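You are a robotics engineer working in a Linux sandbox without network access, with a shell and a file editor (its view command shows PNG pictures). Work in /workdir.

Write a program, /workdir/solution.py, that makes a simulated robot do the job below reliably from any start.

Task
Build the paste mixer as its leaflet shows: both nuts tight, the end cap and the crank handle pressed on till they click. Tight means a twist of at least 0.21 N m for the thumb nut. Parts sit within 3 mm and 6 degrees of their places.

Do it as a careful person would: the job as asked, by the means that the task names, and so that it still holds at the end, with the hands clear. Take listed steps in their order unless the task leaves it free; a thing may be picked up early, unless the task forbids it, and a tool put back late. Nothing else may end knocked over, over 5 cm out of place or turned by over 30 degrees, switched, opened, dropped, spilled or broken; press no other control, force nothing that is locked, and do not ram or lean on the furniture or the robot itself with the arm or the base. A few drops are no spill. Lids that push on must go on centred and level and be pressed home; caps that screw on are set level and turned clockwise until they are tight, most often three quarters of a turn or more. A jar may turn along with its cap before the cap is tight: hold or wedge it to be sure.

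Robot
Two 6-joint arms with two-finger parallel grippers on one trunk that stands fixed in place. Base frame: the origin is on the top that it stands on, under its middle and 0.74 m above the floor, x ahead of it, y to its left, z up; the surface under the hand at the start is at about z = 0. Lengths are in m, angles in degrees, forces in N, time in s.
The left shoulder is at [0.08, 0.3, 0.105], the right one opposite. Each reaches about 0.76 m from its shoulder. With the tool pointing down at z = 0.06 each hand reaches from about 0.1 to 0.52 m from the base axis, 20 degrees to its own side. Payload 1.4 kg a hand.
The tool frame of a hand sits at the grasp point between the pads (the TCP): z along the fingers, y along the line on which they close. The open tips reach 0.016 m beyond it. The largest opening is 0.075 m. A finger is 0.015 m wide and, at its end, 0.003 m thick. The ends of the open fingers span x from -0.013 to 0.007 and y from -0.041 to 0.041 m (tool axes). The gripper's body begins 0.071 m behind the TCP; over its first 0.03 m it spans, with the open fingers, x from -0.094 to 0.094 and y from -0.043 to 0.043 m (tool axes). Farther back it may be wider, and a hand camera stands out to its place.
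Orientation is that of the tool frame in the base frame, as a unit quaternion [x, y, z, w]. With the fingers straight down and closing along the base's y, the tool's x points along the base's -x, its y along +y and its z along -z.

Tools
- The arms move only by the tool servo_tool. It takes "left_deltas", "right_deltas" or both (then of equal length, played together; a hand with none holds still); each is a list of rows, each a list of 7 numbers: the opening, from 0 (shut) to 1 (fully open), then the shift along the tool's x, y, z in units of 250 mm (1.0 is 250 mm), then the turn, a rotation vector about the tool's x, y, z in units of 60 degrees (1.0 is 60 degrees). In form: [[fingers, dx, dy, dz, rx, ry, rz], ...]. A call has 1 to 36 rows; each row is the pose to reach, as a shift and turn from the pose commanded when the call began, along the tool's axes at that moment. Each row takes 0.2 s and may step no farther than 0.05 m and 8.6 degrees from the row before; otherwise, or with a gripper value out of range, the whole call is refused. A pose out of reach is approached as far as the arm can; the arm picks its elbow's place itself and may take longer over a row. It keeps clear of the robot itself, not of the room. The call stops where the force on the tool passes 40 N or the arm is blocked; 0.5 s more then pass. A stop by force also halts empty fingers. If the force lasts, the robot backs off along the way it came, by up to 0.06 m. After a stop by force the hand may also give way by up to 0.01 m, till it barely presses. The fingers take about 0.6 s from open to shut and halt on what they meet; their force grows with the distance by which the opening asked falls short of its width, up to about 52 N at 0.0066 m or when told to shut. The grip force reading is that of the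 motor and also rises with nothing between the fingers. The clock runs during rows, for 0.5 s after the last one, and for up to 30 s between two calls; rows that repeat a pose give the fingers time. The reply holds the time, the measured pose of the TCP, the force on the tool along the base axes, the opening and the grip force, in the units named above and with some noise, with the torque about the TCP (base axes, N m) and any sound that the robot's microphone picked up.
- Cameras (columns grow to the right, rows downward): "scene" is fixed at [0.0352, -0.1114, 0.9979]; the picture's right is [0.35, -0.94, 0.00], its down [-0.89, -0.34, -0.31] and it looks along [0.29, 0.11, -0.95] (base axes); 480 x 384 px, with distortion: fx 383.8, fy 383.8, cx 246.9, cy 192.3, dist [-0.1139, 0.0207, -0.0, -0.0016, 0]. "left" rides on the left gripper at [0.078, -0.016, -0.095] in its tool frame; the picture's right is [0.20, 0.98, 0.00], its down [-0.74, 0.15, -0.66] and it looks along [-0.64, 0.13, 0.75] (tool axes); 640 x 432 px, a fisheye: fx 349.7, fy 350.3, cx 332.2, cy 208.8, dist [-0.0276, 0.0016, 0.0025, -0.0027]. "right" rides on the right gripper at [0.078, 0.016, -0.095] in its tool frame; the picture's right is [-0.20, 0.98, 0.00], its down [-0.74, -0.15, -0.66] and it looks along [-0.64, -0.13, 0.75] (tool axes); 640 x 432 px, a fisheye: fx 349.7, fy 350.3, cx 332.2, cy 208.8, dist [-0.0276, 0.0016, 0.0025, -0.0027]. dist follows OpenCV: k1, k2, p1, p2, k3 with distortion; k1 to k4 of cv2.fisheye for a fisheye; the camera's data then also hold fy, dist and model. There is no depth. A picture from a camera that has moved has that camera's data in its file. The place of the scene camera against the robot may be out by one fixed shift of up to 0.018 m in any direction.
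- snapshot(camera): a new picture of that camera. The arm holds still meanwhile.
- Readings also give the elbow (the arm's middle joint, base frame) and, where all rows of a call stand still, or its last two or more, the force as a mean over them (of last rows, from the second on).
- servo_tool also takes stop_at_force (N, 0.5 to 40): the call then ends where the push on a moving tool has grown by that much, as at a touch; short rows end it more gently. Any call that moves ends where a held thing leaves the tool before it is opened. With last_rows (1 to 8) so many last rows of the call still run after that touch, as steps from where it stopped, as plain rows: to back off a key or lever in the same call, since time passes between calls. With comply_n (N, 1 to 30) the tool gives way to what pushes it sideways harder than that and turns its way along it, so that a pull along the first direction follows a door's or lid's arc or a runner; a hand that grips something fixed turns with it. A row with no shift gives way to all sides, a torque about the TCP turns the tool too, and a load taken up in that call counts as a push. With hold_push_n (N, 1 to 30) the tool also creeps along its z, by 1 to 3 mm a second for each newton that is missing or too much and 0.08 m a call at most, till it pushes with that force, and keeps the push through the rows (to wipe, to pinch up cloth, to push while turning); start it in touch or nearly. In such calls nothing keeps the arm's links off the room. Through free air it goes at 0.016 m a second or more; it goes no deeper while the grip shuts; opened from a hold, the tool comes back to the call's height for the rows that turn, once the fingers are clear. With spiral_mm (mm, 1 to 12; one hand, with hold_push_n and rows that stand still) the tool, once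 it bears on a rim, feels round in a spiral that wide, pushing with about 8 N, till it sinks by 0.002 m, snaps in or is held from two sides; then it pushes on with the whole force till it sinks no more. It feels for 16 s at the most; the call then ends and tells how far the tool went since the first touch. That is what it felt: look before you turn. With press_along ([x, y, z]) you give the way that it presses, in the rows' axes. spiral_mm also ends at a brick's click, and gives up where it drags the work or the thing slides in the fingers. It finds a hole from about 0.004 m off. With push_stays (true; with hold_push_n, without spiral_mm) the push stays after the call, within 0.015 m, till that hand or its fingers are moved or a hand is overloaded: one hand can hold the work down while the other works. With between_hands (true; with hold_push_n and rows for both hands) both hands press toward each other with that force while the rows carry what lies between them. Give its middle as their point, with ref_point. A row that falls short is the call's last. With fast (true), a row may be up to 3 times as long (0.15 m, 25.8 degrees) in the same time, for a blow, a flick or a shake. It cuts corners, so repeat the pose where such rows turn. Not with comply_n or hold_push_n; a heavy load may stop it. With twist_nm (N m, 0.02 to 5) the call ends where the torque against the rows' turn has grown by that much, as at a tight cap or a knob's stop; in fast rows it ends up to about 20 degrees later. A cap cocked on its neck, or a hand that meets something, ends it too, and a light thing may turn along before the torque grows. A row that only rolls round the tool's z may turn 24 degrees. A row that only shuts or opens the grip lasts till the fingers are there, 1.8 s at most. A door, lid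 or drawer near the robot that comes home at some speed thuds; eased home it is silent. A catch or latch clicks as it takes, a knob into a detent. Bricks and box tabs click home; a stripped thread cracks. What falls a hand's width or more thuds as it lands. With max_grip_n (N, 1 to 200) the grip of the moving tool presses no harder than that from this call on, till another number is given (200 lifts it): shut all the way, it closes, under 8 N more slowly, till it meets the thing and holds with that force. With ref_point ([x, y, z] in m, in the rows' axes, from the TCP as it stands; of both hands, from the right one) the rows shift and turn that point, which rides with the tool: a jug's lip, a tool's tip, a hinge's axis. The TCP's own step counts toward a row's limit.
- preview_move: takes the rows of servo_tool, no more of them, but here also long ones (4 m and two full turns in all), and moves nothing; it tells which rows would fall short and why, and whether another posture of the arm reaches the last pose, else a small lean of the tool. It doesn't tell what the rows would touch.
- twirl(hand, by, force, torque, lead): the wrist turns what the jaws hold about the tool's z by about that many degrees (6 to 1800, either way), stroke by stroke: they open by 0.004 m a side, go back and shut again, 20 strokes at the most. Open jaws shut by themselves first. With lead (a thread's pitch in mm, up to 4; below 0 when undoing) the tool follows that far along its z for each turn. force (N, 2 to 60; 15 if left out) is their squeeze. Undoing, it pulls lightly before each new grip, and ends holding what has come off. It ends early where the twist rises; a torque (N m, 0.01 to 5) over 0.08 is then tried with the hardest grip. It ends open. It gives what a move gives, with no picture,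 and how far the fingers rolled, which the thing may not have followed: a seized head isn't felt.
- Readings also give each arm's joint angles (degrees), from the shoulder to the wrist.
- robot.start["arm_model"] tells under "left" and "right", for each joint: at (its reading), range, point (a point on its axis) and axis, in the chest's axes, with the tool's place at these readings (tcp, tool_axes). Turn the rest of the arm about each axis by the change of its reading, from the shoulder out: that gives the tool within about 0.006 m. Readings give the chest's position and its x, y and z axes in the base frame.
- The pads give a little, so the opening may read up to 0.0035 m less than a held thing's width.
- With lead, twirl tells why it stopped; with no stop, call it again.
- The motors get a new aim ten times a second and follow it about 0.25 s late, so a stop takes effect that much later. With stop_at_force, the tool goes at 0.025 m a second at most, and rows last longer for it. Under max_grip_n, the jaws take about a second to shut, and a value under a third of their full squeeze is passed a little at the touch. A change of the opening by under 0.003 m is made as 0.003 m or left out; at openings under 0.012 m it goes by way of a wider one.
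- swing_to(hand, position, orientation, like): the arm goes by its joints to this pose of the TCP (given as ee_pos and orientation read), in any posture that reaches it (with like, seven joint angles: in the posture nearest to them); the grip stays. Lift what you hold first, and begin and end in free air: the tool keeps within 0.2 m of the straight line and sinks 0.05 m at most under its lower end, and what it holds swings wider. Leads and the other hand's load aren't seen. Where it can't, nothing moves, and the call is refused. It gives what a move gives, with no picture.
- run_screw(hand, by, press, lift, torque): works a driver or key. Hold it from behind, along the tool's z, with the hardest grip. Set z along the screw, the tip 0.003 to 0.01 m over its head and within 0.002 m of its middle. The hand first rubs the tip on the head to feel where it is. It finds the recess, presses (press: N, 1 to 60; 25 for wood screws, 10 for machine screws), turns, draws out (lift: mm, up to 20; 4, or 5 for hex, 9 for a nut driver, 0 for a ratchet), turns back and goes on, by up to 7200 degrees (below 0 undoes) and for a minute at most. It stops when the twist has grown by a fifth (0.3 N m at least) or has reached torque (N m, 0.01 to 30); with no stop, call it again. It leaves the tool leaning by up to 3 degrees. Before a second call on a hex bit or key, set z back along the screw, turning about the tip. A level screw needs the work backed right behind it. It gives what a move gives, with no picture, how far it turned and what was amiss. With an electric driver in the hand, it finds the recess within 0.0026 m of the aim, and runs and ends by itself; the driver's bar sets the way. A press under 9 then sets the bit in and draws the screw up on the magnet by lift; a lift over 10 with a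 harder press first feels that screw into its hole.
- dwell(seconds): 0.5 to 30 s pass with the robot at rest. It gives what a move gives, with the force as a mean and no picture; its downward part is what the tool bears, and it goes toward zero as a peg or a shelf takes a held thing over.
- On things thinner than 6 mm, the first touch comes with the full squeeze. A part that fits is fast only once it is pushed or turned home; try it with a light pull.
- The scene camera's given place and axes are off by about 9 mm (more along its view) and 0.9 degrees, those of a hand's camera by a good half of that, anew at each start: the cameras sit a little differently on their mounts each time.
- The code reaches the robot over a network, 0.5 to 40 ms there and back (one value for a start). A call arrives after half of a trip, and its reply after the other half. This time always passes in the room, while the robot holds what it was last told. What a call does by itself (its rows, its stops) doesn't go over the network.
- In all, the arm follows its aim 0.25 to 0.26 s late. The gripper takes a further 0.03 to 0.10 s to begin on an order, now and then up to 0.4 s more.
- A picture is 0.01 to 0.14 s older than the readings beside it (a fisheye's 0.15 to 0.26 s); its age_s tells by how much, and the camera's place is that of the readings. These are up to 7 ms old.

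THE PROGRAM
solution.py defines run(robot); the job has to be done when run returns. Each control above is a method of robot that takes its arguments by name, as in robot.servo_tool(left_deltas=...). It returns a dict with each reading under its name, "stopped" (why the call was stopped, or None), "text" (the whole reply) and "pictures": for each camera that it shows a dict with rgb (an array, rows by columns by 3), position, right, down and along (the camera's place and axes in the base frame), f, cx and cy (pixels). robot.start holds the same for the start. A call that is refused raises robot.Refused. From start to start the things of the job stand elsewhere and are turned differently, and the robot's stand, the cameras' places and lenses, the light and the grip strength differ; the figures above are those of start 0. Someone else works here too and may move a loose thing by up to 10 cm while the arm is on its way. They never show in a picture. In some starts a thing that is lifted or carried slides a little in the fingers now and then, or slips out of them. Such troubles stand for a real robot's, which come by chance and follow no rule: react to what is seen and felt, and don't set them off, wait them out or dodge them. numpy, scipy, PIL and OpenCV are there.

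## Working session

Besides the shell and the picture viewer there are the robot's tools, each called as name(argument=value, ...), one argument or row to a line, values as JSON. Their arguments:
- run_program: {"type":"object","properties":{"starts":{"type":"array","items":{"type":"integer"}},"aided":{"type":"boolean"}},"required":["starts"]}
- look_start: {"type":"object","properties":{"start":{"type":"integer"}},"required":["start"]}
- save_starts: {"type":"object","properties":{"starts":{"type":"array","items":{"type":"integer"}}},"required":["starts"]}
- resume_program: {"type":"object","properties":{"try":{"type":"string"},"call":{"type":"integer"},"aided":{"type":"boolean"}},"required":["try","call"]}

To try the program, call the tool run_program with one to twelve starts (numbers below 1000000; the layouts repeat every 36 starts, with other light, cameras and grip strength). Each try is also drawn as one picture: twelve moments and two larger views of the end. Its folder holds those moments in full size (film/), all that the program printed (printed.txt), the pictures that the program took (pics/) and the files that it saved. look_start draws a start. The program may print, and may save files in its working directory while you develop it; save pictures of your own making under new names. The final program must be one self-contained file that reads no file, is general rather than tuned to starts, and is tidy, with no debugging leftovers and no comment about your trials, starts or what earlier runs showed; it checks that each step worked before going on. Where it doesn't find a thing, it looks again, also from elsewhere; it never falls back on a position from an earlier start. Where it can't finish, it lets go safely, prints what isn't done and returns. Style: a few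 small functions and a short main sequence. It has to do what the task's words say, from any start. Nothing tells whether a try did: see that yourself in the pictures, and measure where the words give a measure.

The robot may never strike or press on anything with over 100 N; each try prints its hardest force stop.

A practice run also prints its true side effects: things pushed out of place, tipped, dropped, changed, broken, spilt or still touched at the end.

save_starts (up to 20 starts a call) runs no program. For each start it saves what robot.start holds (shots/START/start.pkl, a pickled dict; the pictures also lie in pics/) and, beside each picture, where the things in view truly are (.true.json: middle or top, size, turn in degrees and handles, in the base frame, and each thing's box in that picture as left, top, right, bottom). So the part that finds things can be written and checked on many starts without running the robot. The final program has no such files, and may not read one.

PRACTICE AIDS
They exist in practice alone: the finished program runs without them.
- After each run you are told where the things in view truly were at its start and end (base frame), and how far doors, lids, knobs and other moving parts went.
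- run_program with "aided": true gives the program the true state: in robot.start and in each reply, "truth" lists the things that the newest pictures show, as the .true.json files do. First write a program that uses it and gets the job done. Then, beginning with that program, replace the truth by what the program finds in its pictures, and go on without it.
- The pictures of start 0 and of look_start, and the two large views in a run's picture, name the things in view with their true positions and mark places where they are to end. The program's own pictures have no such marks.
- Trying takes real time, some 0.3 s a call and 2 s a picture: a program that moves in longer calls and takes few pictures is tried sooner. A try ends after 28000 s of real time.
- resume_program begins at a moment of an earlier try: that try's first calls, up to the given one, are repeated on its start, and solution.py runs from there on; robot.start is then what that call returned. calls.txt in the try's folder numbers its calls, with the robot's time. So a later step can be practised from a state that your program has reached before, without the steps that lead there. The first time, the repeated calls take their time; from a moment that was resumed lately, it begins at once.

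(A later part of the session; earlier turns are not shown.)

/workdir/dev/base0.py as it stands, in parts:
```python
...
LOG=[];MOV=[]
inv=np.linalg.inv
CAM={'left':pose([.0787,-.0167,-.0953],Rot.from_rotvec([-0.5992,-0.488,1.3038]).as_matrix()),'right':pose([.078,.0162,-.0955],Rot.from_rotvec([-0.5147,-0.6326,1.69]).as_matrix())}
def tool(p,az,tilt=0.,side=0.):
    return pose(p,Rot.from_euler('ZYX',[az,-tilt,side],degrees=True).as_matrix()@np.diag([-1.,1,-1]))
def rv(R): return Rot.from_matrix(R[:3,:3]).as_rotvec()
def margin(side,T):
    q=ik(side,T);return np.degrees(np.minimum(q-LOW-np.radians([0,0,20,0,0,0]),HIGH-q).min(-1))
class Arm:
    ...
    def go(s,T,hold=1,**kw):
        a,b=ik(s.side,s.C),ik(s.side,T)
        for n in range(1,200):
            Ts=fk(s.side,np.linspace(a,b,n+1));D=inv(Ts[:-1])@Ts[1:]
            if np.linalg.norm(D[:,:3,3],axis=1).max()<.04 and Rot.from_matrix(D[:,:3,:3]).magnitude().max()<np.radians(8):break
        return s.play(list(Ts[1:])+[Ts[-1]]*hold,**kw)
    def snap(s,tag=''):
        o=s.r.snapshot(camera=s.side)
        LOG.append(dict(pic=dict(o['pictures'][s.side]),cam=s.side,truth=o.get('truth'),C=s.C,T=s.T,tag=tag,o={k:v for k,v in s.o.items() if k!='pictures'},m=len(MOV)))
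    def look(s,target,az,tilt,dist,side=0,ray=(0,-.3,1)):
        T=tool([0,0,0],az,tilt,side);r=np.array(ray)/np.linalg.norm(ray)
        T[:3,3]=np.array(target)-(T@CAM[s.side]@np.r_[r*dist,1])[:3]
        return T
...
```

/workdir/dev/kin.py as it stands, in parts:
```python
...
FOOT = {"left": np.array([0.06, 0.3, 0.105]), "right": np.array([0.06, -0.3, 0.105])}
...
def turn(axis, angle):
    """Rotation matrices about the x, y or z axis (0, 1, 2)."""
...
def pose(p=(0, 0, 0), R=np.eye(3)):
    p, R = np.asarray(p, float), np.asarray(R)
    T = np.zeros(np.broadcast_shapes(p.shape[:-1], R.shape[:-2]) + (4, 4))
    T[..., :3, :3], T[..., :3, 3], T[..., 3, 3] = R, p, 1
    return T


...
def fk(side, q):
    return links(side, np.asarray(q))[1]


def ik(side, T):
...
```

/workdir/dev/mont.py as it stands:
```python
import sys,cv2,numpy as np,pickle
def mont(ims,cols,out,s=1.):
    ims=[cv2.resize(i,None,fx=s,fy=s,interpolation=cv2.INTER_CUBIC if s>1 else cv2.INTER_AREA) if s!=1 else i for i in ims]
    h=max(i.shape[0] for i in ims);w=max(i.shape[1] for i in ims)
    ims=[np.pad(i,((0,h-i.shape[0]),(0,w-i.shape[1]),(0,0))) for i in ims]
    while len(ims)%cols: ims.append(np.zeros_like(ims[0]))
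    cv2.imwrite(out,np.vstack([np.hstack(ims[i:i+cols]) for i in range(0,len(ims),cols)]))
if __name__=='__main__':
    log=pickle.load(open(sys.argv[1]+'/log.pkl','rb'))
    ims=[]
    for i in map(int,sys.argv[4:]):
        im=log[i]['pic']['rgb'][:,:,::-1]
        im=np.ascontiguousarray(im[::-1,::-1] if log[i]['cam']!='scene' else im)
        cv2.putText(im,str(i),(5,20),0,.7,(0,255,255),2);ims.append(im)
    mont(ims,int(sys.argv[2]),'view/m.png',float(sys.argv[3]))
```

```bash
cd /workdir; cat > /tmp/a.py <<'E'
import sys;sys.path.insert(0,'dev')
from kin import *
import pickle
np.set_printoptions(precision=1,suppress=True,linewidth=250)
M=pickle.load(open('runs/004_start8/mov.pkl','rb'))
i0=4+22
for ax in range(3):
    m=M[i0+ax*28:i0+1+ax*28+28];c0=m[0]['C'][:3,3]
    print('cmd',np.array([1e3*(x['C'][:3,3]-c0)[ax] for x in m]))
    print(np.array([1e3*(x['T'][:3,3]-c0) for x in m]).T)
    print('F',np.array([x['o']['left_force'][ax] for x in m]))
print(np.diff([x['o']['t'] for x in m]))
E
python3 /tmp/a.py; python3 dev/mont.py runs/004_start8 3 1 2 3 4 5 6 7
```

```text
cmd [ 0.  1.  2.  3.  4.  5.  6.  7.  6.  5.  4.  3.  2.  1.  0. -1. -2. -3. -4. -5. -6. -7. -6. -5. -4. -3. -2. -1.  0.]
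[[-0.1  0.6  0.8  2.1  3.5  4.5  4.5  5.2  4.8  4.5  4.2  3.7  2.7  1.2  0.5 -0.7 -2.1 -3.6 -4.3 -4.3 -5.6 -7.5 -7.2 -6.5 -5.5 -5.  -3.4 -1.9 -0.3]
 [-0.9 -0.4 -0.4  0.8  0.4  1.   1.   0.9  0.7  0.7  0.3  0.1 -0.2 -0.4 -0.3 -1.4 -0.9 -1.4 -0.7 -0.9 -0.7 -0.2  0.   0.3  0.8  0.6  0.8  0.5  0.5]
 [-0.8 -1.  -0.7 -0.6 -0.6 -0.6 -0.6 -0.8 -0.8 -0.2 -0.2  0.   0.2 -0.7 -0.6 -0.1 -0.1 -0.2  0.5  0.5  0.2 -0.3 -0.3 -0.3 -0.7 -1.2 -1.3 -0.8 -1. ]]
F [-0.1  0.2 -0.9 -0.3 -0.5 -2.  -0.5 -1.1 -0.5  0.8  0.7  1.8  1.3  1.2  3.2  1.9  0.5 -0.7  1.8  0.2  0.5  1.2 -0.5 -1.9 -1.6 -1.4 -0.8 -1.8 -3.3]
cmd [ 0.  1.  2.  3.  4.  5.  6.  7.  6.  5.  4.  3.  2.  1.  0. -1. -2. -3. -4. -5. -6. -7. -6. -5. -4. -3. -2. -1.  0.]
[[-0.3 -0.6  0.   0.5 -0.1  0.5  0.5  0.3  0.3  0.3 -0.3  0.  -0.1 -0.8 -0.9 -0.4 -1.1 -0.8 -0.5 -1.2 -1.2 -1.  -0.8 -0.6 -0.1  1.1  0.9  0.7  0.7]
 [ 0.5  0.7  1.3  1.6  3.   4.2  5.1  5.2  5.2  5.1  4.3  3.6  3.5  2.1  0.6 -0.8 -1.4 -2.1 -3.3 -4.4 -5.1 -6.  -5.7 -5.6 -5.  -3.6 -2.5 -1.5 -1.5]
 [-1.  -1.  -0.8 -1.  -0.2  0.   0.4 -0.1 -0.1 -0.1  0.1 -0.6 -0.6 -1.  -0.7 -0.7 -0.7 -1.8 -0.6 -0.5 -1.2 -0.9 -0.9 -0.9 -0.5 -0.4  0.   0.1  0.1]]
F [ 1.1 -0.8 -0.6 -1.3 -0.3 -1.3 -1.4 -1.2 -0.1 -0.1  2.3  0.6  0.4  0.9 -0.1 -1.1  1.5  1.4  1.2  0.7  0.6  0.7  0.7  0.9  0.3 -0.7 -3.2 -2.3 -1.2]
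cmd [ 0.  1.  2.  3.  4.  5.  6.  7.  6.  5.  4.  3.  2.  1.  0. -1. -2. -3. -4. -5. -6. -7. -6. -5. -4. -3. -2. -1.  0.]
[[ 0.7  0.2  0.  -0.4 -0.5 -0.5 -0.5 -0.6 -0.6 -0.5 -0.6 -0.8 -0.5 -0.4 -0.3 -0.6 -0.6 -0.8 -0.9 -0.1 -0.3  0.4  0.4  0.3  0.7 -0.1 -0.6 -0.3  0. ]
 [-1.5 -1.1 -0.6  0.3 -0.2 -0.2  0.3  0.1  0.1  0.1  0.2 -0.8 -0.1 -0.1  0.1  0.   0.3  0.3  0.2 -0.4 -0.3 -0.1 -0.2 -0.9 -0.2 -0.3  0.3  0.3  0.5]
 [ 0.1  0.6  0.7  1.4  2.5  2.6  4.6  5.6  5.5  5.5  4.6  3.6  2.3  1.6  0.4 -1.  -2.  -3.2 -4.3 -4.9 -6.8 -7.9 -7.2 -6.2 -4.8 -4.9 -3.5 -2.7 -1.1]]
F [ 0.3 -1.8  0.5 -3.9 -1.6 -1.1 -1.2 -2.7 -2.2  0.   0.9  1.7 -0.8  0.9  0.8  2.4  0.8  1.3  1.8  1.1  0.7  1.  -0.9 -2.7 -2.1 -0.8 -1.3 -1.1 -2.7]
[0.8 0.8 0.8 0.7 0.8 0.7 0.8 0.8 0.8 0.7 0.8 0.8 0.8 0.7 0.8 0.7 0.8 0.8 0.8 0.7 0.8 0.8 0.8 0.7 0.8 0.7 0.8 0.8]
```

View /workdir/view/m.png

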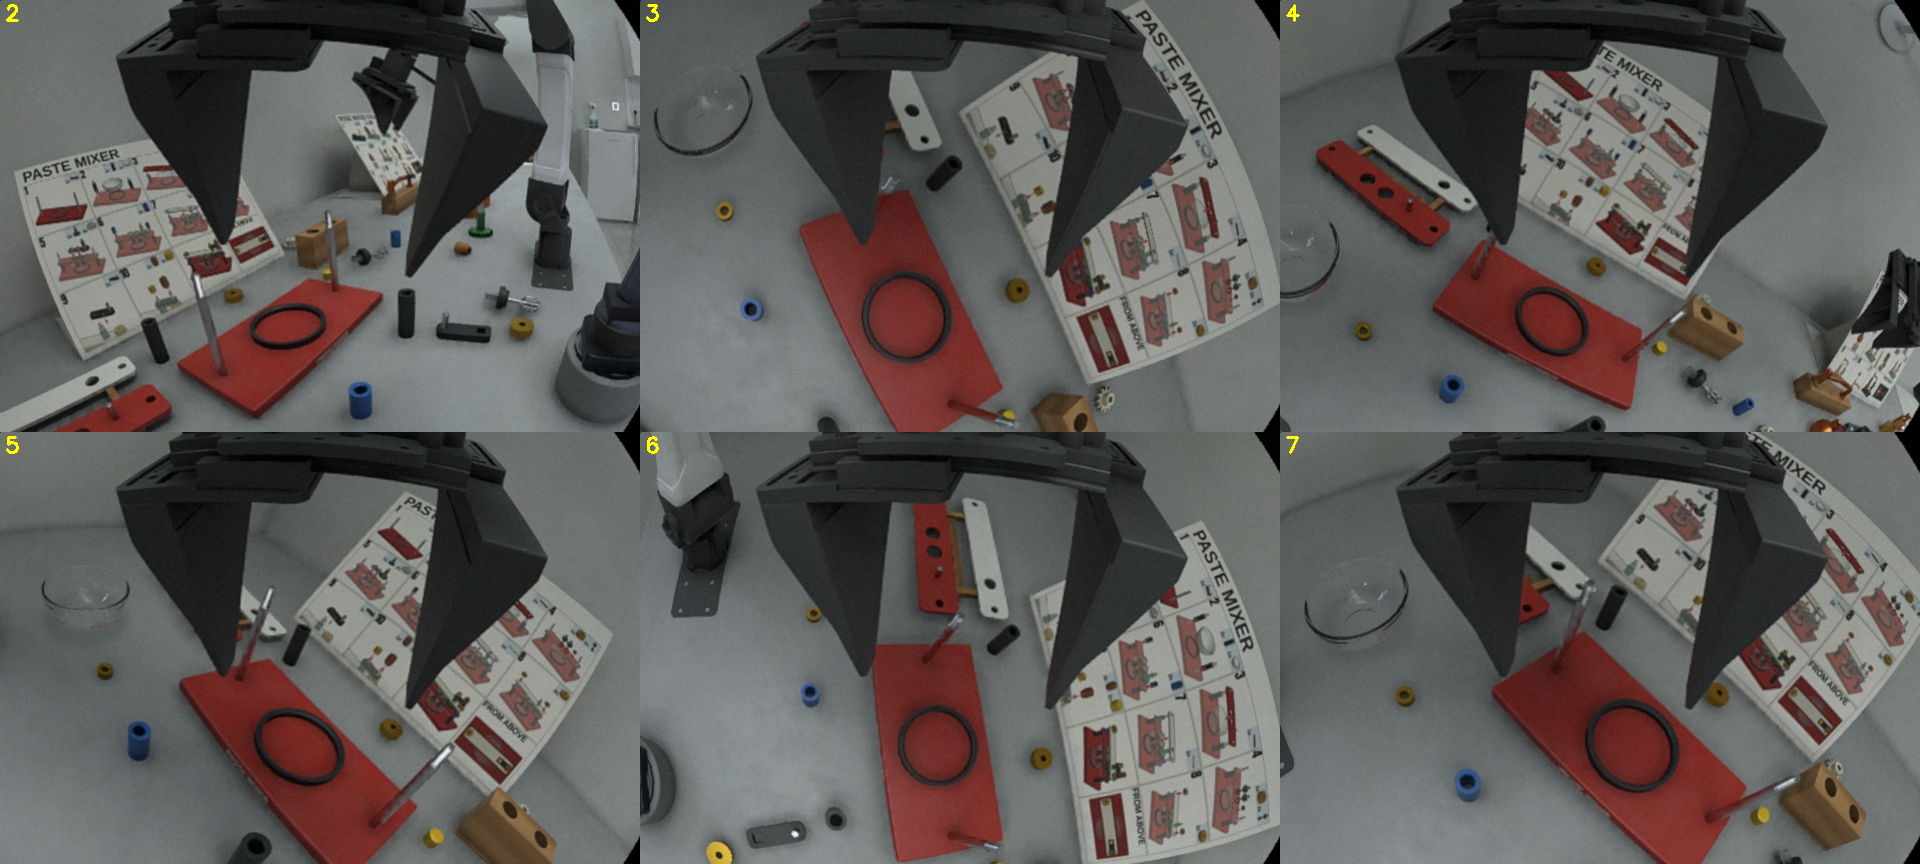

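```bash
cd /workdir; cat > dev/an.py <<'E'
import sys;sys.path.insert(0,'/workdir/dev')
from kin import *
from base0 import CAM,inv,rv
from mont import mont
import pickle,cv2
from scipy.optimize import least_squares
from scipy.ndimage import map_coordinates,gaussian_filter1d
np.set_printoptions(precision=2,suppress=True,linewidth=220)
def campose(p):
    return pose(p['position'],Rot.from_matrix(np.c_[p['right'],p['down'],p['along']]).as_matrix())
def ap(T,X): return X@T[:3,:3].T+T[:3,3]
def proj(p,X):
    r=np.hypot(X[...,0],X[...,1])+1e-12;t=np.arctan2(r,X[...,2]);k=p['dist'];u=np.minimum(t,1.3)**2
    d=t*(1+u*(k[0]+u*(k[1]+u*(k[2]+u*k[3]))))/r
    return np.stack([X[...,0]*d*p['f']+p['cx'],X[...,1]*d*p['fy']+p['cy']],-1)
def ray(p,uv):
    uv=np.asarray(uv,float);x=(uv-[p['cx'],p['cy']])/[p['f'],p['fy']];d=np.linalg.norm(x,axis=-1,keepdims=True)+1e-12;t=d;k=p['dist']
    for i in range(8):u=t*t;t=d/(1+u*(k[0]+u*(k[1]+u*(k[2]+u*k[3]))))
    return np.concatenate([x/d*np.sin(t),np.cos(t)],-1)
def ex(v): return pose(v[:3],Rot.from_rotvec(v[3:]).as_matrix())
def lg(T): return np.r_[T[:3,3],rv(T)]
def show(v): return np.r_[v[:3]*1e3,np.degrees(v[3:])]
def base_pts(C,g):
    a,b,h,R,r,zr=g;c=C[:3,3];X=[];N=[]
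    for ax,half,oth in ((0,a,b),(1,b,a)):
        for s in (1,-1):
            for t in np.arange(-.115,.116,.005)*(1 if ax else 1.):
                if abs(t)>(.115 if ax else .052):continue
                x=np.zeros(3);x[ax]=s*half;x[1-ax]=t;x[2]=0 if s*c[ax]>(.064 if ax else .125) else h
                n=np.zeros(3);n[ax]=s;X.append(x);N.append(n)
    for th in np.radians(np.arange(0,360,8)):
        e=np.array([np.cos(th),np.sin(th),0]);t=np.array([-e[1],e[0],0]);m=R*e+[0,0,zr]
        n=np.cross(t,c-m);n/=np.linalg.norm(n)
        for s in (1,-1):X.append(m+s*r*n);N.append(-s*n)
    return np.array(X),np.array(N)
def fit_base(p,C,g,widths=(30,30,15,8,4,3)):
    im=p['rgb'].astype(np.float32)+4;red=np.clip((im[...,0]-im[...,1])/(im[...,0]+im[...,1])/.4,0,1)
    for w in widths:
        X,N=base_pts(C,g);u=proj(p,ap(inv(C),X));tt=np.cross(N,X-C[:3,3]);
        k=np.abs(N[:,2])<1e-9;tt[k]=np.cross(N[k],[0,0,1]);t=proj(p,ap(inv(C),X+1e-4*tt))-u;n=np.c_[t[:,1],-t[:,0]];n/=np.linalg.norm(n,axis=1)[:,None]
        n*=np.sign(np.sum(n*(proj(p,ap(inv(C),X+1e-4*N))-u),1))[:,None]
        s=np.arange(-w-3,w+3.01,.25);P=u[:,None]+s[:,None]*n[:,None]
        pr=map_coordinates(red,[P[...,1],P[...,0]],order=1,mode='nearest');d=-gaussian_filter1d(pr,4,axis=1,order=1)[:,12:-12]
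        j=d.argmax(1)+12;ok=(d.max(1)>.04)&(j>12)&(j<len(s)-13);i=np.arange(len(j))
        col=np.stack([map_coordinates(im[...,c],[P[...,1],P[...,0]],order=1,mode='nearest') for c in range(3)],-1)
        win=col[i[:,None],j[:,None]+np.arange(-12,13)];ci,co=win[:,:3].mean(1),win[:,-3:].mean(1)
        f=np.einsum('nkc,nc->nk',win-co[:,None],ci-co)/(np.sum((ci-co)**2,1)[:,None]+1e-6)
        off=s[j]+(f[:,2:-2].mean(1)-.5)*21*.25 if w<5 else s[j]
        e=u+off[:,None]*n;ok&=(e[:,0]>4)&(e[:,0]<635)&(e[:,1]>4)&(e[:,1]<427)
        fun=lambda v:np.r_[np.sum((proj(p,ap(inv(C@ex(v)),X[ok]))-e[ok])*n[ok],1),v[:3]*(w*w)]
        r=least_squares(fun,np.zeros(6),loss='cauchy',f_scale=max(w/6,.4),x_scale=.01);C=C@ex(r.x)
    res=np.sum((proj(p,ap(inv(C),X))-e)*n,1);ok&=np.abs(res)<1.5
    return C,(ok,e,n),res[ok].std(),ok.sum()
def basepose(log):
    t=[t for l in log for t in l['truth'] if t['name']=='mixer base'][0]
    return pose([*t['centre'][:2],0],turn(2,np.radians(t['yaw'])))
E
cat > /tmp/a.py <<'E'
import sys;sys.path.insert(0,'dev')
from an import *
log=pickle.load(open('runs/004_start8/log.pkl','rb'));B=basepose(log)
g=np.array([.125,.063,.012,.04,.0035,.016])
V=[l for l in log if l['tag']=='base']
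Cs=[inv(B)@campose(l['pic']) for l in V]
for it in range(3):
    F=[fit_base(l['pic'],C,g) for l,C in zip(V,Cs)];Cs=[f[0] for f in F]
    print(np.array([f[2] for f in F]),[int(f[3]) for f in F])
    H=0;b=0
    for l,(C,(ok,e,n),sd,cnt) in zip(V,F):
        if cnt<150:continue
        def fun(v):
            p=dict(l['pic']);p['f']*=1+v[12];p['fy']*=1+v[12]+v[15];p['cx']+=350*v[13];p['cy']+=350*v[14];p['dist']=p['dist']+[v[16],0,0,0]
            return np.sum((proj(p,ap(inv(C@ex(v[:6])),base_pts(C,g+v[6:12])[0]))-e)*n,1)[ok]
        r=fun(np.zeros(17));J=np.array([(fun(d*1e-6)-r)/1e-6 for d in np.eye(17)]).T
        Q=np.eye(len(r))-J[:,:6]@np.linalg.pinv(J[:,:6]);A=Q@J[:,7:];H=H+A.T@A;b=b+A.T@r
    print('with intr',-np.linalg.solve(H,b)*1e3,np.sqrt(np.diag(inv(H)))*.3e3)
    g[1:]-=np.linalg.solve(H[:5,:5],b[:5]);print(g*1e3)
for l,C in zip(V,Cs):
    c=campose(l['pic']);T=c@inv(CAM[l['cam']]);Tt=B@C@inv(CAM[l['cam']])
    print(l['cam'][0],np.degrees(ik(l['cam'],T)).round(),show(lg(inv(T)@Tt)),show(np.r_[(Tt-T)[:3,3],rv(Tt@inv(T))]))
E
python3 /tmp/a.py
```

```text
Traceback (most recent call last):
  File "/tmp/a.py", line 2, in <module>
    from an import *
  File "/workdir/dev/an.py", line 3, in <module>
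    from base0 import CAM,inv,rv
  File "/workdir/dev/base0.py", line 3, in <module>
    np.set_printoptions(precision=2,suppress=True,linewidth=200)
    ^^
NameError: name 'np' is not defined
```

```bash
cd /workdir; sed -i "s#^from base0 import CAM,inv,rv#exec(open('/workdir/dev/base0.py').read())#" dev/an.py; time python3 /tmp/a.py
```

```text
[0.4  0.4  0.28 0.38 0.5  0.29 0.21 0.64 0.48 0.43 0.48 0.28 0.26 0.24 0.39 0.5  0.31 0.33 0.44 0.35 0.23 0.42 0.25 0.41 0.39 0.45 0.4  0.47 0.37 0.23 0.4  0.3  0.49 0.38 0.53 0.45 0.45 0.31 0.39 0.36 0.34 0.23 0.24
 0.32] [125, 139, 119, 112, 136, 111, 114, 132, 138, 124, 130, 117, 117, 118, 132, 124, 135, 138, 152, 123, 114, 139, 121, 122, 122, 129, 132, 131, 126, 109, 113, 103, 117, 129, 115, 139, 138, 114, 125, 124, 124, 111, 116, 125]
with intr [      3.1  -427958.44       2.96       0.03 -427935.15     716.32      37.97     170.91      61.47    -468.55] [      0.93 1059716.87       0.58       0.84 1059625.39     396.29      28.85      98.49      32.15     263.98]
[     125.         64.21 -1257401.34       41.87        2.7  -1257292.54]
[0.29 0.13 0.13 0.17 0.26 0.23 0.14  nan  nan 0.55 0.13 0.16 0.18 0.16 0.15 0.2   nan  nan 0.11 0.18 0.13 0.11  nan 0.37 0.29 0.07 0.34 0.51 0.43 0.12 0.54 0.15 0.55 0.25 0.26 0.12 0.1  0.24 0.22 0.17 0.28 0.27 0.16
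 0.17] [51, 77, 33, 28, 39, 30, 33, 0, 0, 60, 31, 55, 57, 58, 78, 21, 0, 0, 73, 27, 33, 77, 0, 39, 23, 80, 101, 64, 64, 34, 45, 31, 51, 46, 35, 77, 79, 32, 53, 55, 38, 34, 19, 56]
numpy/_core/_methods.py:222: RuntimeWarning: Degrees of freedom <= 0 for slice
  ret = _var(a, axis=axis, dtype=dtype, out=out, ddof=ddof,
numpy/_core/_methods.py:180: RuntimeWarning: invalid value encountered in divide
  arrmean = um.true_divide(arrmean, div, out=arrmean,
numpy/_core/_methods.py:214: RuntimeWarning: invalid value encountered in scalar divide
  ret = ret.dtype.type(ret / rcount)
Traceback (most recent call last):
ValueError: not enough values to unpack (expected 2, got 0)

During handling of the above exception, another exception occurred:

Traceback (most recent call last):
  File "/tmp/a.py", line 18, in <module>
    print('with intr',-np.linalg.solve(H,b)*1e3,np.sqrt(np.diag(inv(H)))*.3e3)
                       ~~~~~~~~~~~~~~~^^^^^
numpy.linalg.LinAlgError: 0-dimensional array given. Array must be at least two-dimensional

real	0m6.993s
user	0m6.978s
sys	0m0.197s
```

```bash
cd /workdir; sed -i "s/cnt<150/cnt<100/; s/.04,.0035,.016/.042,.003,.016/" /tmp/a.py; sed -i "s/    print(np.array(\[f\[2\] for f in F\]),.*/    print(np.mean([f[2] for f in F]))/" /tmp/a.py; time python3 /tmp/a.py
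```

```text
0.4593550051164897
with intr [ 0.64 -1.15  0.84  0.38 -0.59 -2.95  4.27 -0.94 -0.34  2.3 ] [0.02 0.09 0.01 0.01 0.06 1.26 1.17 2.23 0.37 0.84]
[125.    63.62  10.91  42.83   3.38  15.48]
0.4116893745366459
with intr [ 0.21 -1.44  0.22  0.27 -0.5  -2.49  7.35  9.24 -0.72  5.63] [0.02 0.08 0.01 0.01 0.06 1.22 1.13 2.18 0.36 0.81]
[125.    63.8    9.46  43.02   3.65  14.97]
0.4244465618069205
with intr [ 0.09 -1.31 -0.01  0.11 -0.26 -0.4   6.47 17.64  0.38  7.01] [0.02 0.08 0.01 0.01 0.06 1.21 1.1  2.16 0.35 0.8 ]
[125.    63.84   8.18  42.97   3.75  14.68]
l [-52. -40. 115.  72.  -5.  14.] [ 2.99 -0.25 -3.93 -0.83 -0.33  1.83] [-2.71  3.74  1.76  0.69 -1.5  -1.19]
l [-22.  -1.  89.  70.  25. -75.] [ 8.32  7.6  -1.05  0.36 -0.76  2.48] [-11.29  -0.8   -0.32   0.65  -1.94  -1.64]
l [-45. -17.  91.  76.   6. -53.] [ 8.22  2.34 -1.98 -0.26 -0.8   1.89] [-8.55  1.61 -1.16  0.8  -1.47 -1.22]
l [-64.   4.  87.  74. -21. -99.] [11.96  3.38 -2.29  0.15 -0.39  1.72] [-11.38  -4.83  -2.58   0.85  -0.5   -1.47]
l [ -39.   -5.   83.   77.    7. -109.] [11.39  8.3  -1.14  0.66 -0.8   2.22] [-12.19  -7.14   0.68   1.    -1.63  -1.53]
l [-38.  -4.  96.  72.   6. -72.] [ 9.07  4.95 -1.1   0.37 -0.78  2.23] [-10.37  -0.66  -0.24   0.42  -1.39  -1.9 ]
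l [-62.  -1.  87.  77. -14. -62.] [ 9.02  0.87 -1.98  0.   -0.45  1.73] [-9.15  0.48 -1.46  0.62 -0.68 -1.53]
l [-35.  11.  76.  78.  13. -45.] [ 8.71  4.59  0.11 -0.12 -1.17  2.2 ] [-9.2   2.93 -1.88  0.45 -1.78 -1.68]
l [-30. -18. 102.  67.   5.  63.] [ 2.76  1.2  -4.42 -1.35  0.28  1.96] [-0.17  3.99  3.56  0.81 -1.89 -1.22]
l [-27. -16.  96.  79.  11.  33.] [ 4.19  1.08 -4.55 -1.26  0.03  2.04] [-1.86  5.43  2.54  1.02 -1.69 -1.37]
l [-28. -12. 105.  59.  21. -46.] [ 7.98  5.64 -1.62 -0.17 -0.96  2.22] [-8.87  3.55 -2.64  0.79 -1.91 -1.27]
l [-51. -13. 101.  73. -14. -18.] [ 5.7   0.11 -3.74 -0.49 -0.43  1.62] [-5.85  3.27  1.25  0.81 -0.77 -1.35]
l [-41. -28. 111.  71.  -0.  79.] [ 0.99  4.21 -4.72 -0.98  0.48  2.08] [ 2.35  0.27  5.95  0.54 -1.62 -1.61]
l [-46. -34. 120.  64.  -5.  83.] [ 1.47  3.89 -4.68 -1.03  0.58  1.88] [ 1.68  0.44  6.01  0.53 -1.67 -1.36]
l [-41.   4.  76.  76.   2. -99.] [11.91  6.65 -1.39  0.53 -0.85  2.1 ] [-12.26  -6.14  -0.18   0.94  -1.47  -1.53]
l [-77. -10.  99.  81. -30. -43.] [ 6.03 -1.8  -3.57 -0.23 -0.34  1.47] [-7.04  1.69 -0.19  0.78 -0.44 -1.23]
l [-12.   5.  83.  83.  26. 107.] [ 4.17  4.43 -2.69 -0.84  1.07  2.43] [ 5.83  2.41  2.12  0.58 -2.23 -1.56]
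l [-65.  -3.  90.  79. -26.  92.] [-1.67  5.9  -4.24 -1.07  0.67  1.62] [-1.14 -6.06  4.2   0.21 -1.06 -1.75]
l [-17.  -3.  87.  82.  30. -82.] [ 6.77  8.58 -0.44  0.63 -0.71  2.59] [-10.81  -1.46   0.89   0.42  -2.13  -1.7 ]
l [-61. -19. 102.  64. -10. -59.] [ 8.12  0.93 -2.49 -0.29 -0.37  1.74] [-8.35  1.   -1.53  0.94 -0.98 -1.18]
l [-53.  -0.  80.  79.  -4. -61.] [10.41  1.62 -1.34 -0.04 -0.8   2.09] [-10.49  -0.1   -1.65   0.71  -1.29  -1.69]
l [ -30.  -10.   98.   68.   16. -103.] [ 9.55  8.21 -1.38  0.73 -0.69  2.31] [-11.33  -5.4    1.75   0.8   -1.83  -1.55]
r [ 47.  -2.  90.  69.   3. -99.] [-10.38  -7.19   1.74   3.47  -0.65  -1.83] [-4.35 11.98  0.05  2.58 -1.95  2.31]
r [ 65.  20.  67.  83.  25. -34.] [-13.     7.21   3.16   0.51  -2.91  -0.63] [-6.4  11.77 -7.19  2.37 -0.09  1.87]
r [79. -2. 88. 84. 24. 83.] [12.34 10.94 -0.49 -2.92  1.49 -0.65] [-10.33  12.4   -3.42   2.46   1.04   2.02]
r [ 39.   8.  79.  69. -12.  88.] [10.81 -0.83  2.37 -3.54  0.64 -2.92] [-7.82  7.85 -0.52  2.43 -3.26  2.23]
r [ 34.  23.  65.  79. -21.  60.] [ 7.3   1.77  6.9  -3.54 -0.87 -3.47] [-6.12  6.98 -4.23  2.97 -3.45  2.16]
r [ 31.  14.  75.  81. -20.  15.] [ 1.16  4.95  7.87 -2.01 -2.92 -3.4 ] [-2.86  7.05 -5.47  2.91 -3.3   2.2 ]
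r [ 20.   5.  83.  84. -29.   4.] [-0.02  2.11  6.34 -1.3  -2.98 -3.66] [-0.89  4.93 -4.42  2.28 -3.94  1.81]
r [65.  6. 73. 79. 13. 96.] [13.72  3.62  0.25 -2.86  1.87 -1.24] [-9.2  10.73 -1.2   2.74 -0.44  2.35]
r [47.  3. 80. 76. -6. 86.] [11.84  3.72  2.97 -3.32  0.65 -2.26] [-6.79 10.78 -0.67  2.65 -2.24  2.12]
r [57. -3. 96. 53.  8. 80.] [ 9.59  5.69  0.74 -3.15  0.57 -1.39] [-6.16  9.32  0.28  2.27 -1.56  2.13]
r [ 37.   1.  84.  78. -20. -25.] [-6.32  5.54  7.04  0.42 -3.26 -3.33] [-2.25 10.34 -2.83  2.75 -3.06  2.24]
r [ 75.  10.  86.  70.  37. -67.] [-16.02  -1.55  -0.62   1.65  -1.87  -0.01] [-8.75 12.15 -5.94  1.91  0.22  1.59]
r [ 59. -14.  91.  82.   2. -26.] [-14.79   7.03   2.41  -0.23  -3.04  -1.75] [-5.52 15.58  0.96  2.6  -0.65  2.28]
r [ 29.   4.  92.  66. -26.  90.] [ 8.18 -3.66  4.31 -3.41  1.03 -3.75] [-7.52  6.36 -1.36  2.69 -3.89  2.09]
r [ 24.   2.  87.  69. -33.  67.] [ 8.36 -1.13  4.19 -3.22 -0.38 -4.1 ] [-7.16  6.01 -1.18  2.12 -4.36  1.95]
r [ 40. -17. 113.  52. -13.  76.] [ 9.1   2.52  1.78 -3.48  0.14 -2.68] [-6.19  7.34  0.4   2.37 -3.03  2.13]
r [38. -3. 82. 82. -5. -5.] [-4.26  7.86  4.06 -1.07 -3.17 -2.24] [-1.73  9.44 -2.07  2.52 -2.15  2.28]
r [ 49. -18. 100.  72.  -1.  37.] [ 1.71 11.03  2.09 -2.78 -1.54 -1.7 ] [-3.84 10.67  0.53  2.52 -1.57  2.05]
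r [ 52. -31. 114.  67.  -2. -34.] [-13.04   5.1    4.78   0.79  -3.25  -1.95] [-3.74 14.32  0.24  2.58 -1.89  2.17]
r [60.  3. 68. 78.  7. 91.] [12.89  5.14  0.27 -2.97  1.17 -1.51] [-8.13 11.19  1.12  2.4  -1.39  2.19]
r [67. -3. 93. 72. 16. 92.] [13.13  6.35  0.45 -2.67  1.63 -0.94] [-8.36 11.85 -1.6   2.56 -0.04  2.03]
r [ 52. -29. 112.  63.  -1.  53.] [ 5.99 11.32  1.06 -3.26 -0.66 -1.9 ] [-6.03 11.1   2.36  2.48 -1.75  2.33]
real	0m11.892s
user	0m11.885s
sys	0m0.208s
```

```bash
cd /workdir; cat > /tmp/a.py <<'E'
import sys;sys.path.insert(0,'dev')
from an import *
s=pickle.load(open('shots/8/start.pkl','rb'));p=s['pictures']['scene']
Km=np.array([[p['f'],0,p['cx']],[0,p['fy'],p['cy']],[0,0,1]])
for name,uv,z in [('block',(1800,171),.05),('cap',(1757,213),.014),('handle',(1860,312),.011),('nut',(1729,391),.014),('leaf',(1549,148),0),('leaf',(1779,148),0),('pole',(1680,447),0.04),('still',(1985,172),.03),('base',(1663,238),.015)]:
    n=cv2.undistortPoints((np.array([[uv]])-[1344,0])/1.4,Km,p['dist'])[0,0]
    d=n[0]*p['right']+n[1]*p['down']+p['along']
    print(name,1e3*(p['position']+d*(z-p['position'][2])/d[2]))
E
python3 /tmp/a.py
cat >> dev/base0.py <<'E'
import builtins
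def run(robot):
    global print
    f=open('out.txt','w');print=lambda *a:builtins.print(*a,file=f,flush=True)
    try: main(robot)
    finally: pickle.dump(LOG,open('log.pkl','wb'));pickle.dump(MOV,open('mov.pkl','wb'))
E
cat > dev/e3.py <<'E'
SPH=np.array([[-.003,s*.04,.008,.012] for s in (1,-1)]+[[-.015,s*.045,-.03,.03] for s in (1,-1)]+[[x,s*.035,-.08,.03] for s in (1,-1) for x in (.01,-.03,-.07)]+[[.088,0,-.105,.04],[-.044,0,-.15,.05],[-.09,0,-.17,.05]])
def main(robot):
    L=Arm(robot,'left');R=Arm(robot,'right')
    th=[(t['name'],np.array(t['centre']),t['foot_top_z'][1]) for t in robot.start['truth']]
    b=th[0][1]
    th+=[('block',np.array([.47,-.205,.025]),.06),('cap',np.array([.40,-.13,.007]),.014),('handle',np.array([.225,-.282,.011]),.022),('nut',np.array([.11,-.08,.007]),.014)]
    obs=[(*c[:2],{'block':.06,'mixer bowl':.06,'gear deck':.12,'gear cover':.12}.get(n,.04),h) for n,c,h in th[1:]]+[(b[0],b[1]+s*.102,.015,.135) for s in (1,-1)]+[(0,0,.08,1),(.06,.3,.08,.3),(.06,-.3,.08,.3),(.4,-.7,.2,.12)]
    obs=np.array(obs)
    def free(A,T):
        P=SPH[:,:3]@T[:3,:3].T+T[:3,3];r=SPH[:,3]
        d=np.maximum(np.linalg.norm(P[:,None,:2]-obs[:,:2],axis=2)-obs[:,2]-.01,P[:,2:]-obs[:,3])-r[:,None]
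        return d.min()>.012 and (P[:,2]-r).min()>.015 and (P[:,0]+r-.6*P[:,2]).max()<.56
    rng=np.random.default_rng(0)
    for A in (L,R):
        A.home=tool([.38,FOOT[A.side][1]*1.2,.22],0,30);A.go(A.home)
    def up(A,T):
        q=ik(A.side,T)
        for t in range(0,60,3):
            U=T.copy();U[2,3]=.21;U[:3,:3]=turn(2,q[0])@turn(1,-np.radians(t))@turn(2,-q[0])@T[:3,:3]
            if margin(A.side,U)>3:return U
    th=th[1:]+[('corner',b*[1,1,0]+[-.05,s*.11,.01],0) for s in (1,-1)]+[('post',b*[1,1,0]+[0,s*.102,.11],0) for s in (1,-1)]+[('ring',b*[1,1,.2],0)]
    for A in (L,R):
        for name,c,h in th:
            if (c[1]>-.01)!=(A is L):continue
            az0=np.degrees(np.arctan2(c[1]-FOOT[A.side][1],c[0]-.06))
            for tilts in ((-15,10),(38,50)):
                for k in range(3000):
                    T=A.look(c,az0+rng.uniform(-110,110),rng.uniform(*tilts),.07+k*.00006,rng.uniform(-20,20),ray=(rng.uniform(-.3,.3),rng.uniform(-.3,-.1),1))
                    if margin(A.side,T)>3 and free(A,T):
                        U=up(A,T)
                        if U is not None and all(free(A,X) for X in fk(A.side,np.linspace(ik(A.side,T),ik(A.side,U),8))):
                            A.go(U,say=False);A.go(T,say=False);A.snap((name,c));A.go(U,say=False);break
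        A.go(A.home)
    L.grip=.3
    for az,tilt,side in ((0,50,0),(-50,50,0),(-90,50,0),(30,40,0)):
        T=tool([.36,.12,.30],az,tilt,side)
        if margin('left',T)<2:continue
        L.go(T);c=(T@[-.01,0,-.07,1])[:3]
        for k in range(2):
            while 1:
                U=R.look(c,rng.uniform(50,110),rng.uniform(20,60),.3,ray=(0,-.2,1))
                if margin('right',U)>3 and U[2,3]>.2:break
            R.go(U);R.snap(('hand',L.T))
E
cat dev/kin.py dev/base0.py dev/e3.py > solution.py
```

```text
block [ 477.85 -192.87   50.  ]
cap [ 414.94 -120.75   14.  ]
handle [ 239.08 -284.64   11.  ]
nut [108.39 -69.14  14.  ]
leaf [551.09 252.65   0.  ]
leaf [ 554.76 -166.66    0.  ]
pole [19.86  4.79 40.  ]
still [ 495.16 -530.59   30.  ]
base [365.75  39.09  15.  ]
```

```bash
cd /workdir; sed -i 's/max()<.56/max()<.525/; s/\[.225,-.282/[.229,-.292/; s/\[.11,-.08/[.10,-.08/' dev/e3.py; cat dev/kin.py dev/base0.py dev/e3.py > solution.py
```

```text
(no output)
```

run_program(
  starts=[8],
  aided=true,
)

```text
start 8: the program ran to its end; ended at 286 s after 186 calls; force stops 0; side effects: none; picture: runs/005_start8/film.png
truly, at the start (base frame, m): mixer base middle [0.355, 0.03, 0.066], turned -90.0 degrees; mixer bowl middle [0.224, 0.305, 0.024], turned 85.0 degrees; gear deck middle [0.39, 0.315, 0.025], turned -93.0 degrees; gear cover middle [0.471, 0.31, 0.015], turned -93.0 degrees; long sleeve middle [0.46, 0.154, 0.028], turned -96.0 degrees; short sleeve middle [0.218, 0.095, 0.015], turned -10.0 degrees; beater middle [0.372, -0.212, 0.013], turned 158.0 degrees; small gear middle [0.329, -0.364, 0.01], turned 64.0 degrees; long sleeve middle [0.232, -0.036, 0.028], turned 10.0 degrees; short sleeve middle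 [0.362, -0.298, 0.015], turned 57.0 degrees; beater middle [0.117, -0.129, 0.013], turned 93.0 degrees; small gear middle [0.561, -0.223, 0.01], turned 59.0 degrees; bush middle [0.223, 0.199, 0.004], turned -11.0 degrees; drive gear middle [0.214, -0.406, 0.035], turned -122.0 degrees; crank arm middle [0.166, -0.053, 0.015], turned 8.0 degrees; thumb nut middle [0.496, -0.005, 0.007], turned -20.0 degrees
truly, at the end (base frame, m): mixer base middle [0.355, 0.03, 0.066], turned -90.0 degrees; mixer bowl middle [0.179, 0.244, 0.024], turned 84.0 degrees; gear deck middle [0.39, 0.315, 0.025], turned -93.0 degrees; gear cover middle [0.471, 0.31, 0.015], turned -93.0 degrees; long sleeve middle [0.46, 0.154, 0.028], turned -96.0 degrees; short sleeve middle [0.218, 0.095, 0.015], turned -10.0 degrees; beater middle [0.372, -0.212, 0.013], turned 158.0 degrees; small gear middle [0.329, -0.364, 0.01], turned 64.0 degrees; long sleeve middle [0.232, -0.036, 0.028], turned 10.0 degrees; short sleeve middle [0.362, -0.298, 0.015], turned 57.0 degrees; beater middle [0.117, -0.129, 0.013], turned 93.0 degrees; bush middle [0.223, 0.199, 0.004], turned -11.0 degrees; drive gear middle [0.214, -0.406, 0.035], turned -122.0 degrees; crank arm middle [0.166, -0.053, 0.015], turned 8.0 degrees; thumb nut middle [0.496, -0.005, 0.007], turned -20.0 degrees; thumb nut middle [0.099, -0.076, 0.007], turned 81.0 degrees
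```

```bash
cd /workdir; cat runs/005_start8/out.txt | cut -c1-250; cat > /tmp/b.py <<'E'
import sys;sys.path.insert(0,'dev')
from an import *
log=pickle.load(open('runs/005_start8/log.pkl','rb'));ims=[]
for i,l in enumerate(log):
    n,c=l['tag']
    if n=='hand':print(i,end=' ');continue
    p=l['pic'];C=campose(p);z=c-C[:3,3];d=np.linalg.norm(z);z/=d;x=np.cross(z,[0,0,1]);x/=np.linalg.norm(x);y=np.cross(z,x)
    w={'mixer bowl':.07,'gear deck':.125,'gear cover':.125,'beater':.055,'ring':.06,'block':.07,'drive gear':.05,'crank arm':.048}.get(n,.038)
    g=np.linspace(-w,w,320)/d;D=z+g[None,:,None]*x+g[:,None,None]*y
    u=proj(p,D@C[:3,:3]).astype(np.float32);im=cv2.remap(p['rgb'][:,:,::-1],u,None,cv2.INTER_CUBIC)
    im=(255*np.clip(im/190,0,1)**.75).astype(np.uint8)
    cv2.putText(im,f'{i} {n} {d*1e3:.0f}',(3,14),0,.5,(0,255,255),1);ims.append(im)
mont(ims,6,'view/m.png')
E
python3 /tmp/b.py
```

```text
l [380. 360. 220.] err [0.5 0.2 0.3] dq [-0.13  0.18 -0.26  0.12 -0.3  -0.05] [2.2, -0.5, 1.2]  
r [ 380. -360.  220.] err [ 0.3  2.2 -1. ] dq [ 0.45 -0.14  0.38 -0.3   0.19  0.28] [2.8, -0.1, 4.0]  
l [380. 360. 220.] err [ 0.  -1.7 -0.6] dq [-0.42 -0.06  0.18 -0.08 -0.3  -0.22] [-0.8, -0.3, -1.1]  
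r [ 380. -360.  220.] err [ 0.8  0.8 -0.1] dq [ 0.04  0.04  0.02 -0.15 -0.22  0.1 ] [-1.5, 1.3, -0.6]  
l [360. 120. 300.] err [0.8 0.4 0. ] dq [ 0.12  0.03  0.02 -0.16  0.05  0.39] [1.4, -2.7, 3.2]  
r [246.49 -41.77 390.57] err [-0.69 -0.23  1.13] dq [ 0.09  0.05 -0.37  0.21  0.12  0.28] [-1.2, -0.5, -2.2]  
r [283.91 -54.27 380.93] err [0.49 0.37 0.07] dq [ 0.05  0.33 -0.5   0.26  0.12  0.2 ] [-2.3, 0.0, -2.2]  
l [360. 120. 300.] err [ 0.4 -0.8 -0.6] dq [-0.11  0.44 -0.45  0.37 -0.05 -0.1 ] [-1.0, -0.9, 1.5]  
r [291.22 -14.74 389.03] err [0.78 0.44 0.87] dq [-0.27  0.44 -0.71  0.23 -0.58  0.03] [-0.8, -0.3, -2.1]  
r [247.53   1.74 390.3 ] err [ 0.47 -0.54 -0.5 ] dq [-0.34 -0.33  0.65 -0.42 -0.49 -0.03] [-3.1, -0.9, -6.3]  
43 44 45 46 
```

View /workdir/view/m.png

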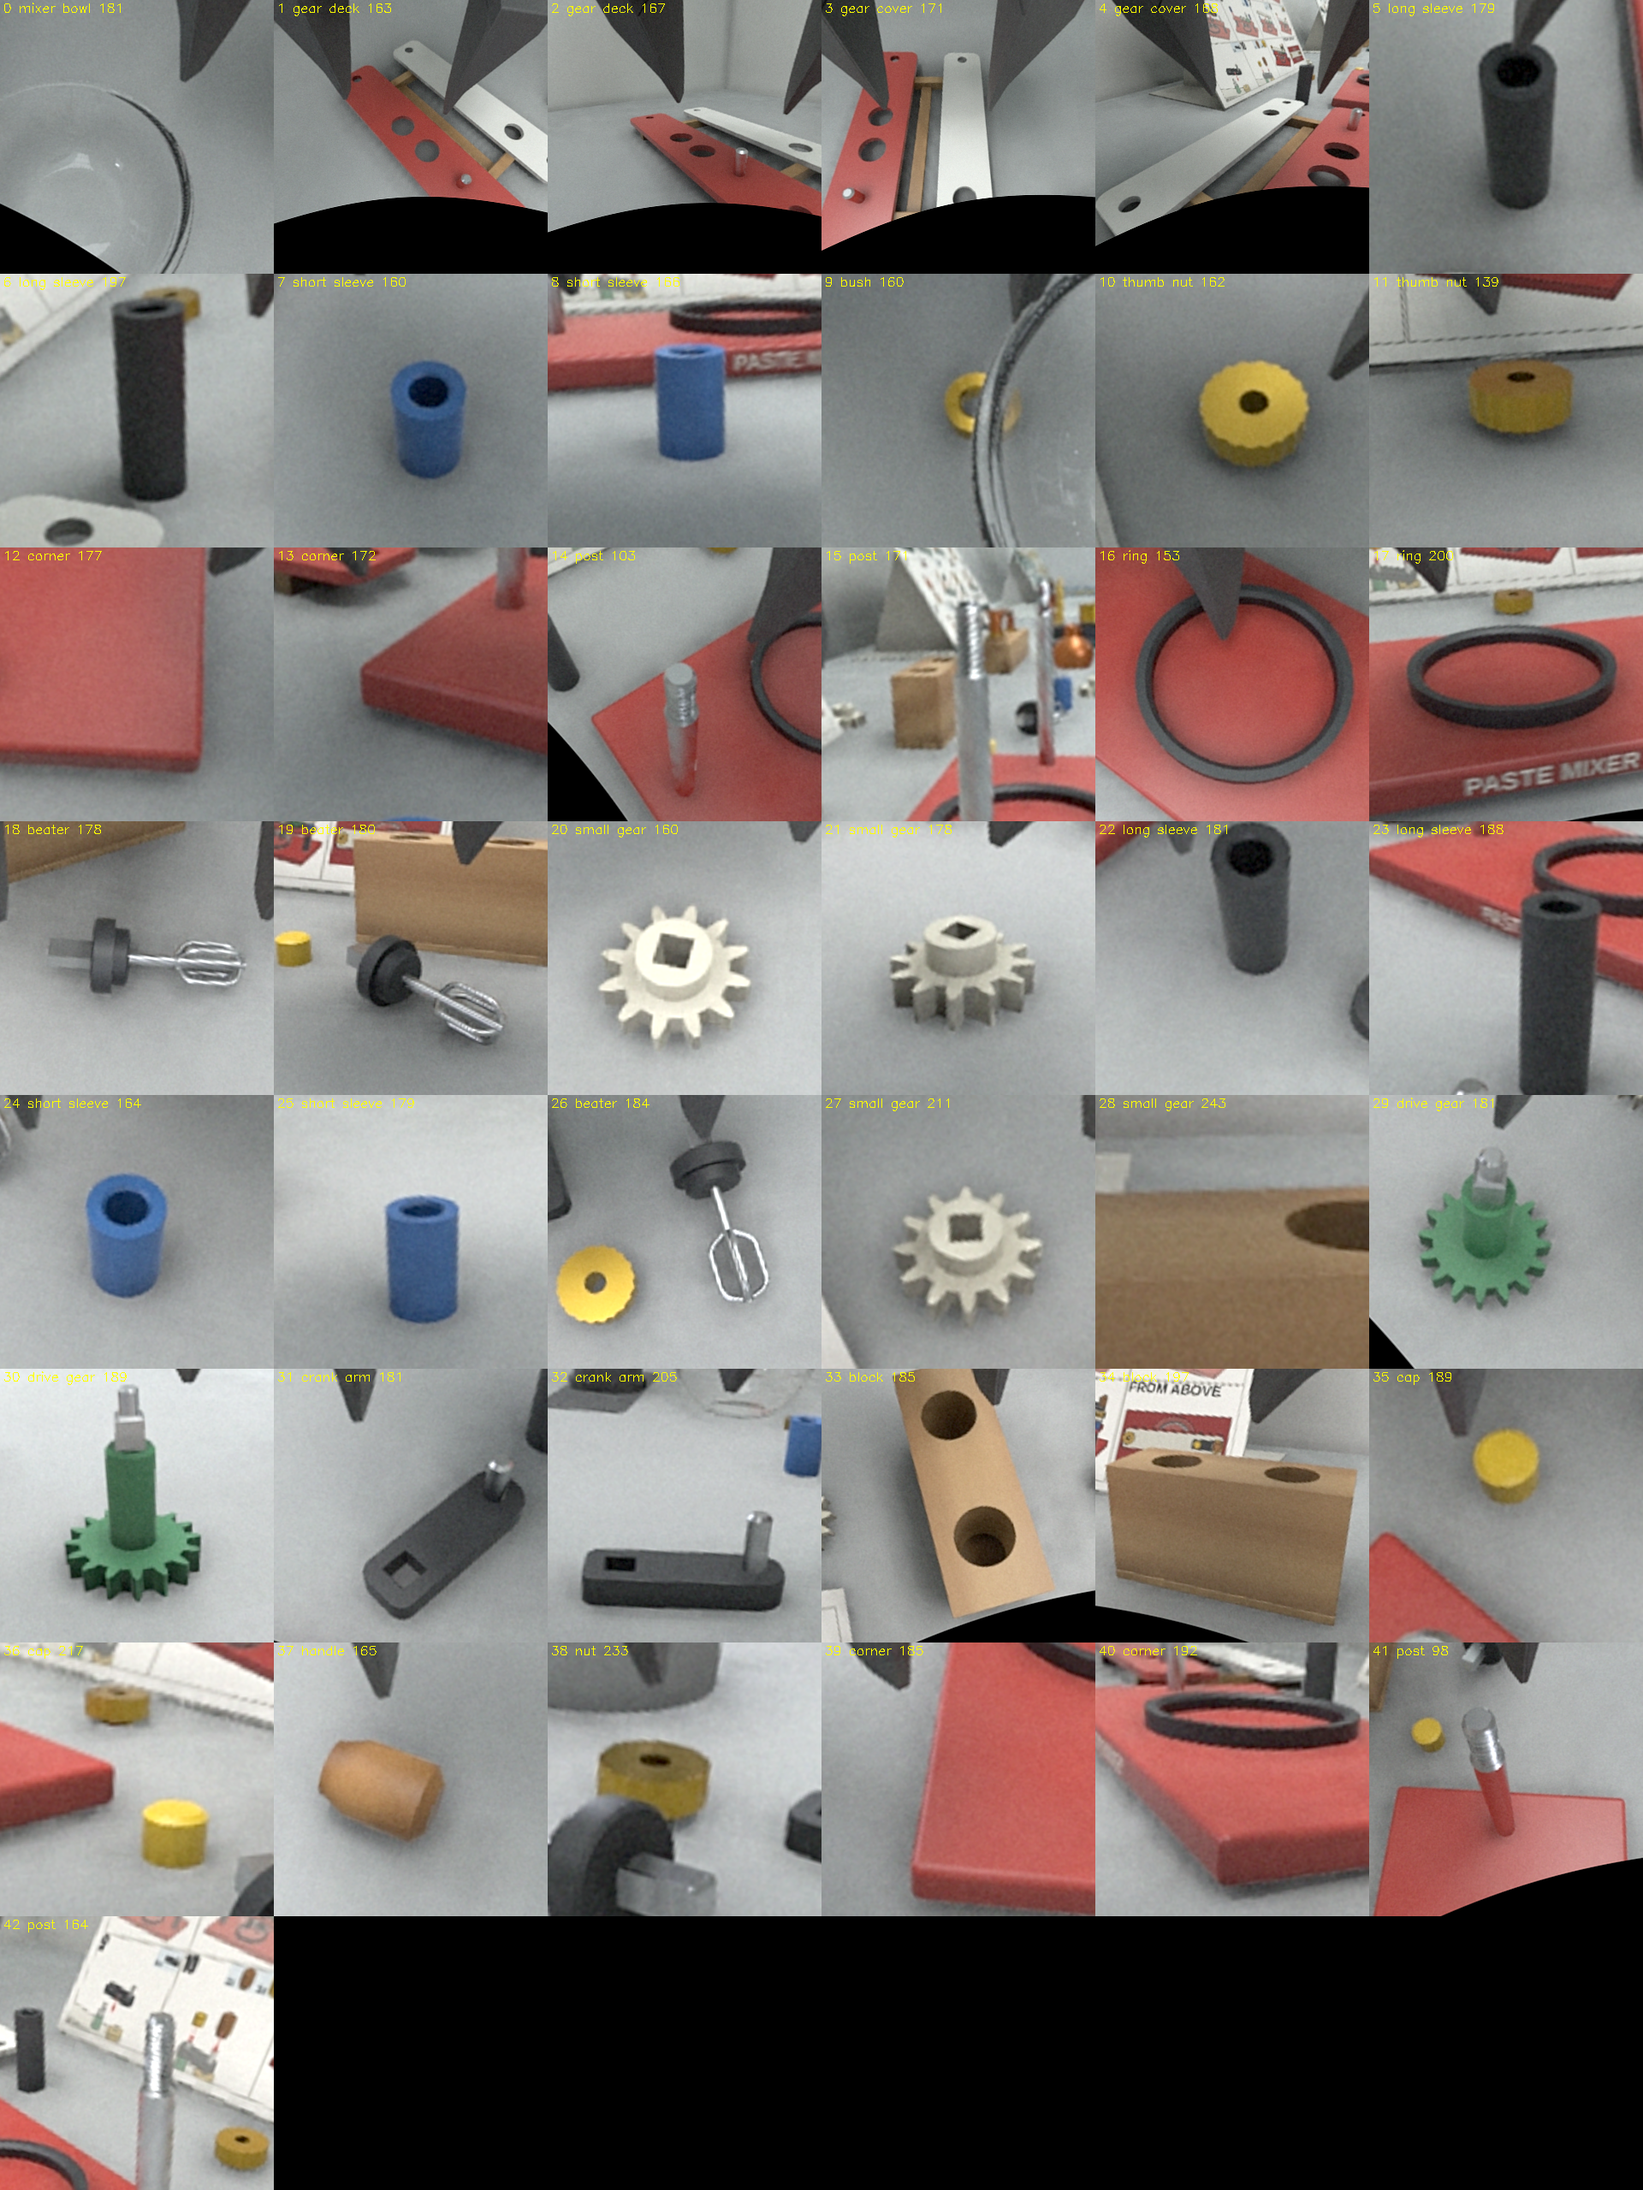

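```bash
cd /workdir; cat > /tmp/b.py <<'E'
import sys;sys.path.insert(0,'dev')
from an import *
log=pickle.load(open('runs/005_start8/log.pkl','rb'));ims=[]
for i in (43,44,45,46,10,27):
    im=log[i]['pic']['rgb'][::-1,::-1,::-1];ims.append((255*np.clip(im/190,0,1)**.7).astype(np.uint8))
mont(ims,3,'view/m.png')
E
python3 /tmp/b.py
```

```text
(no output)
```

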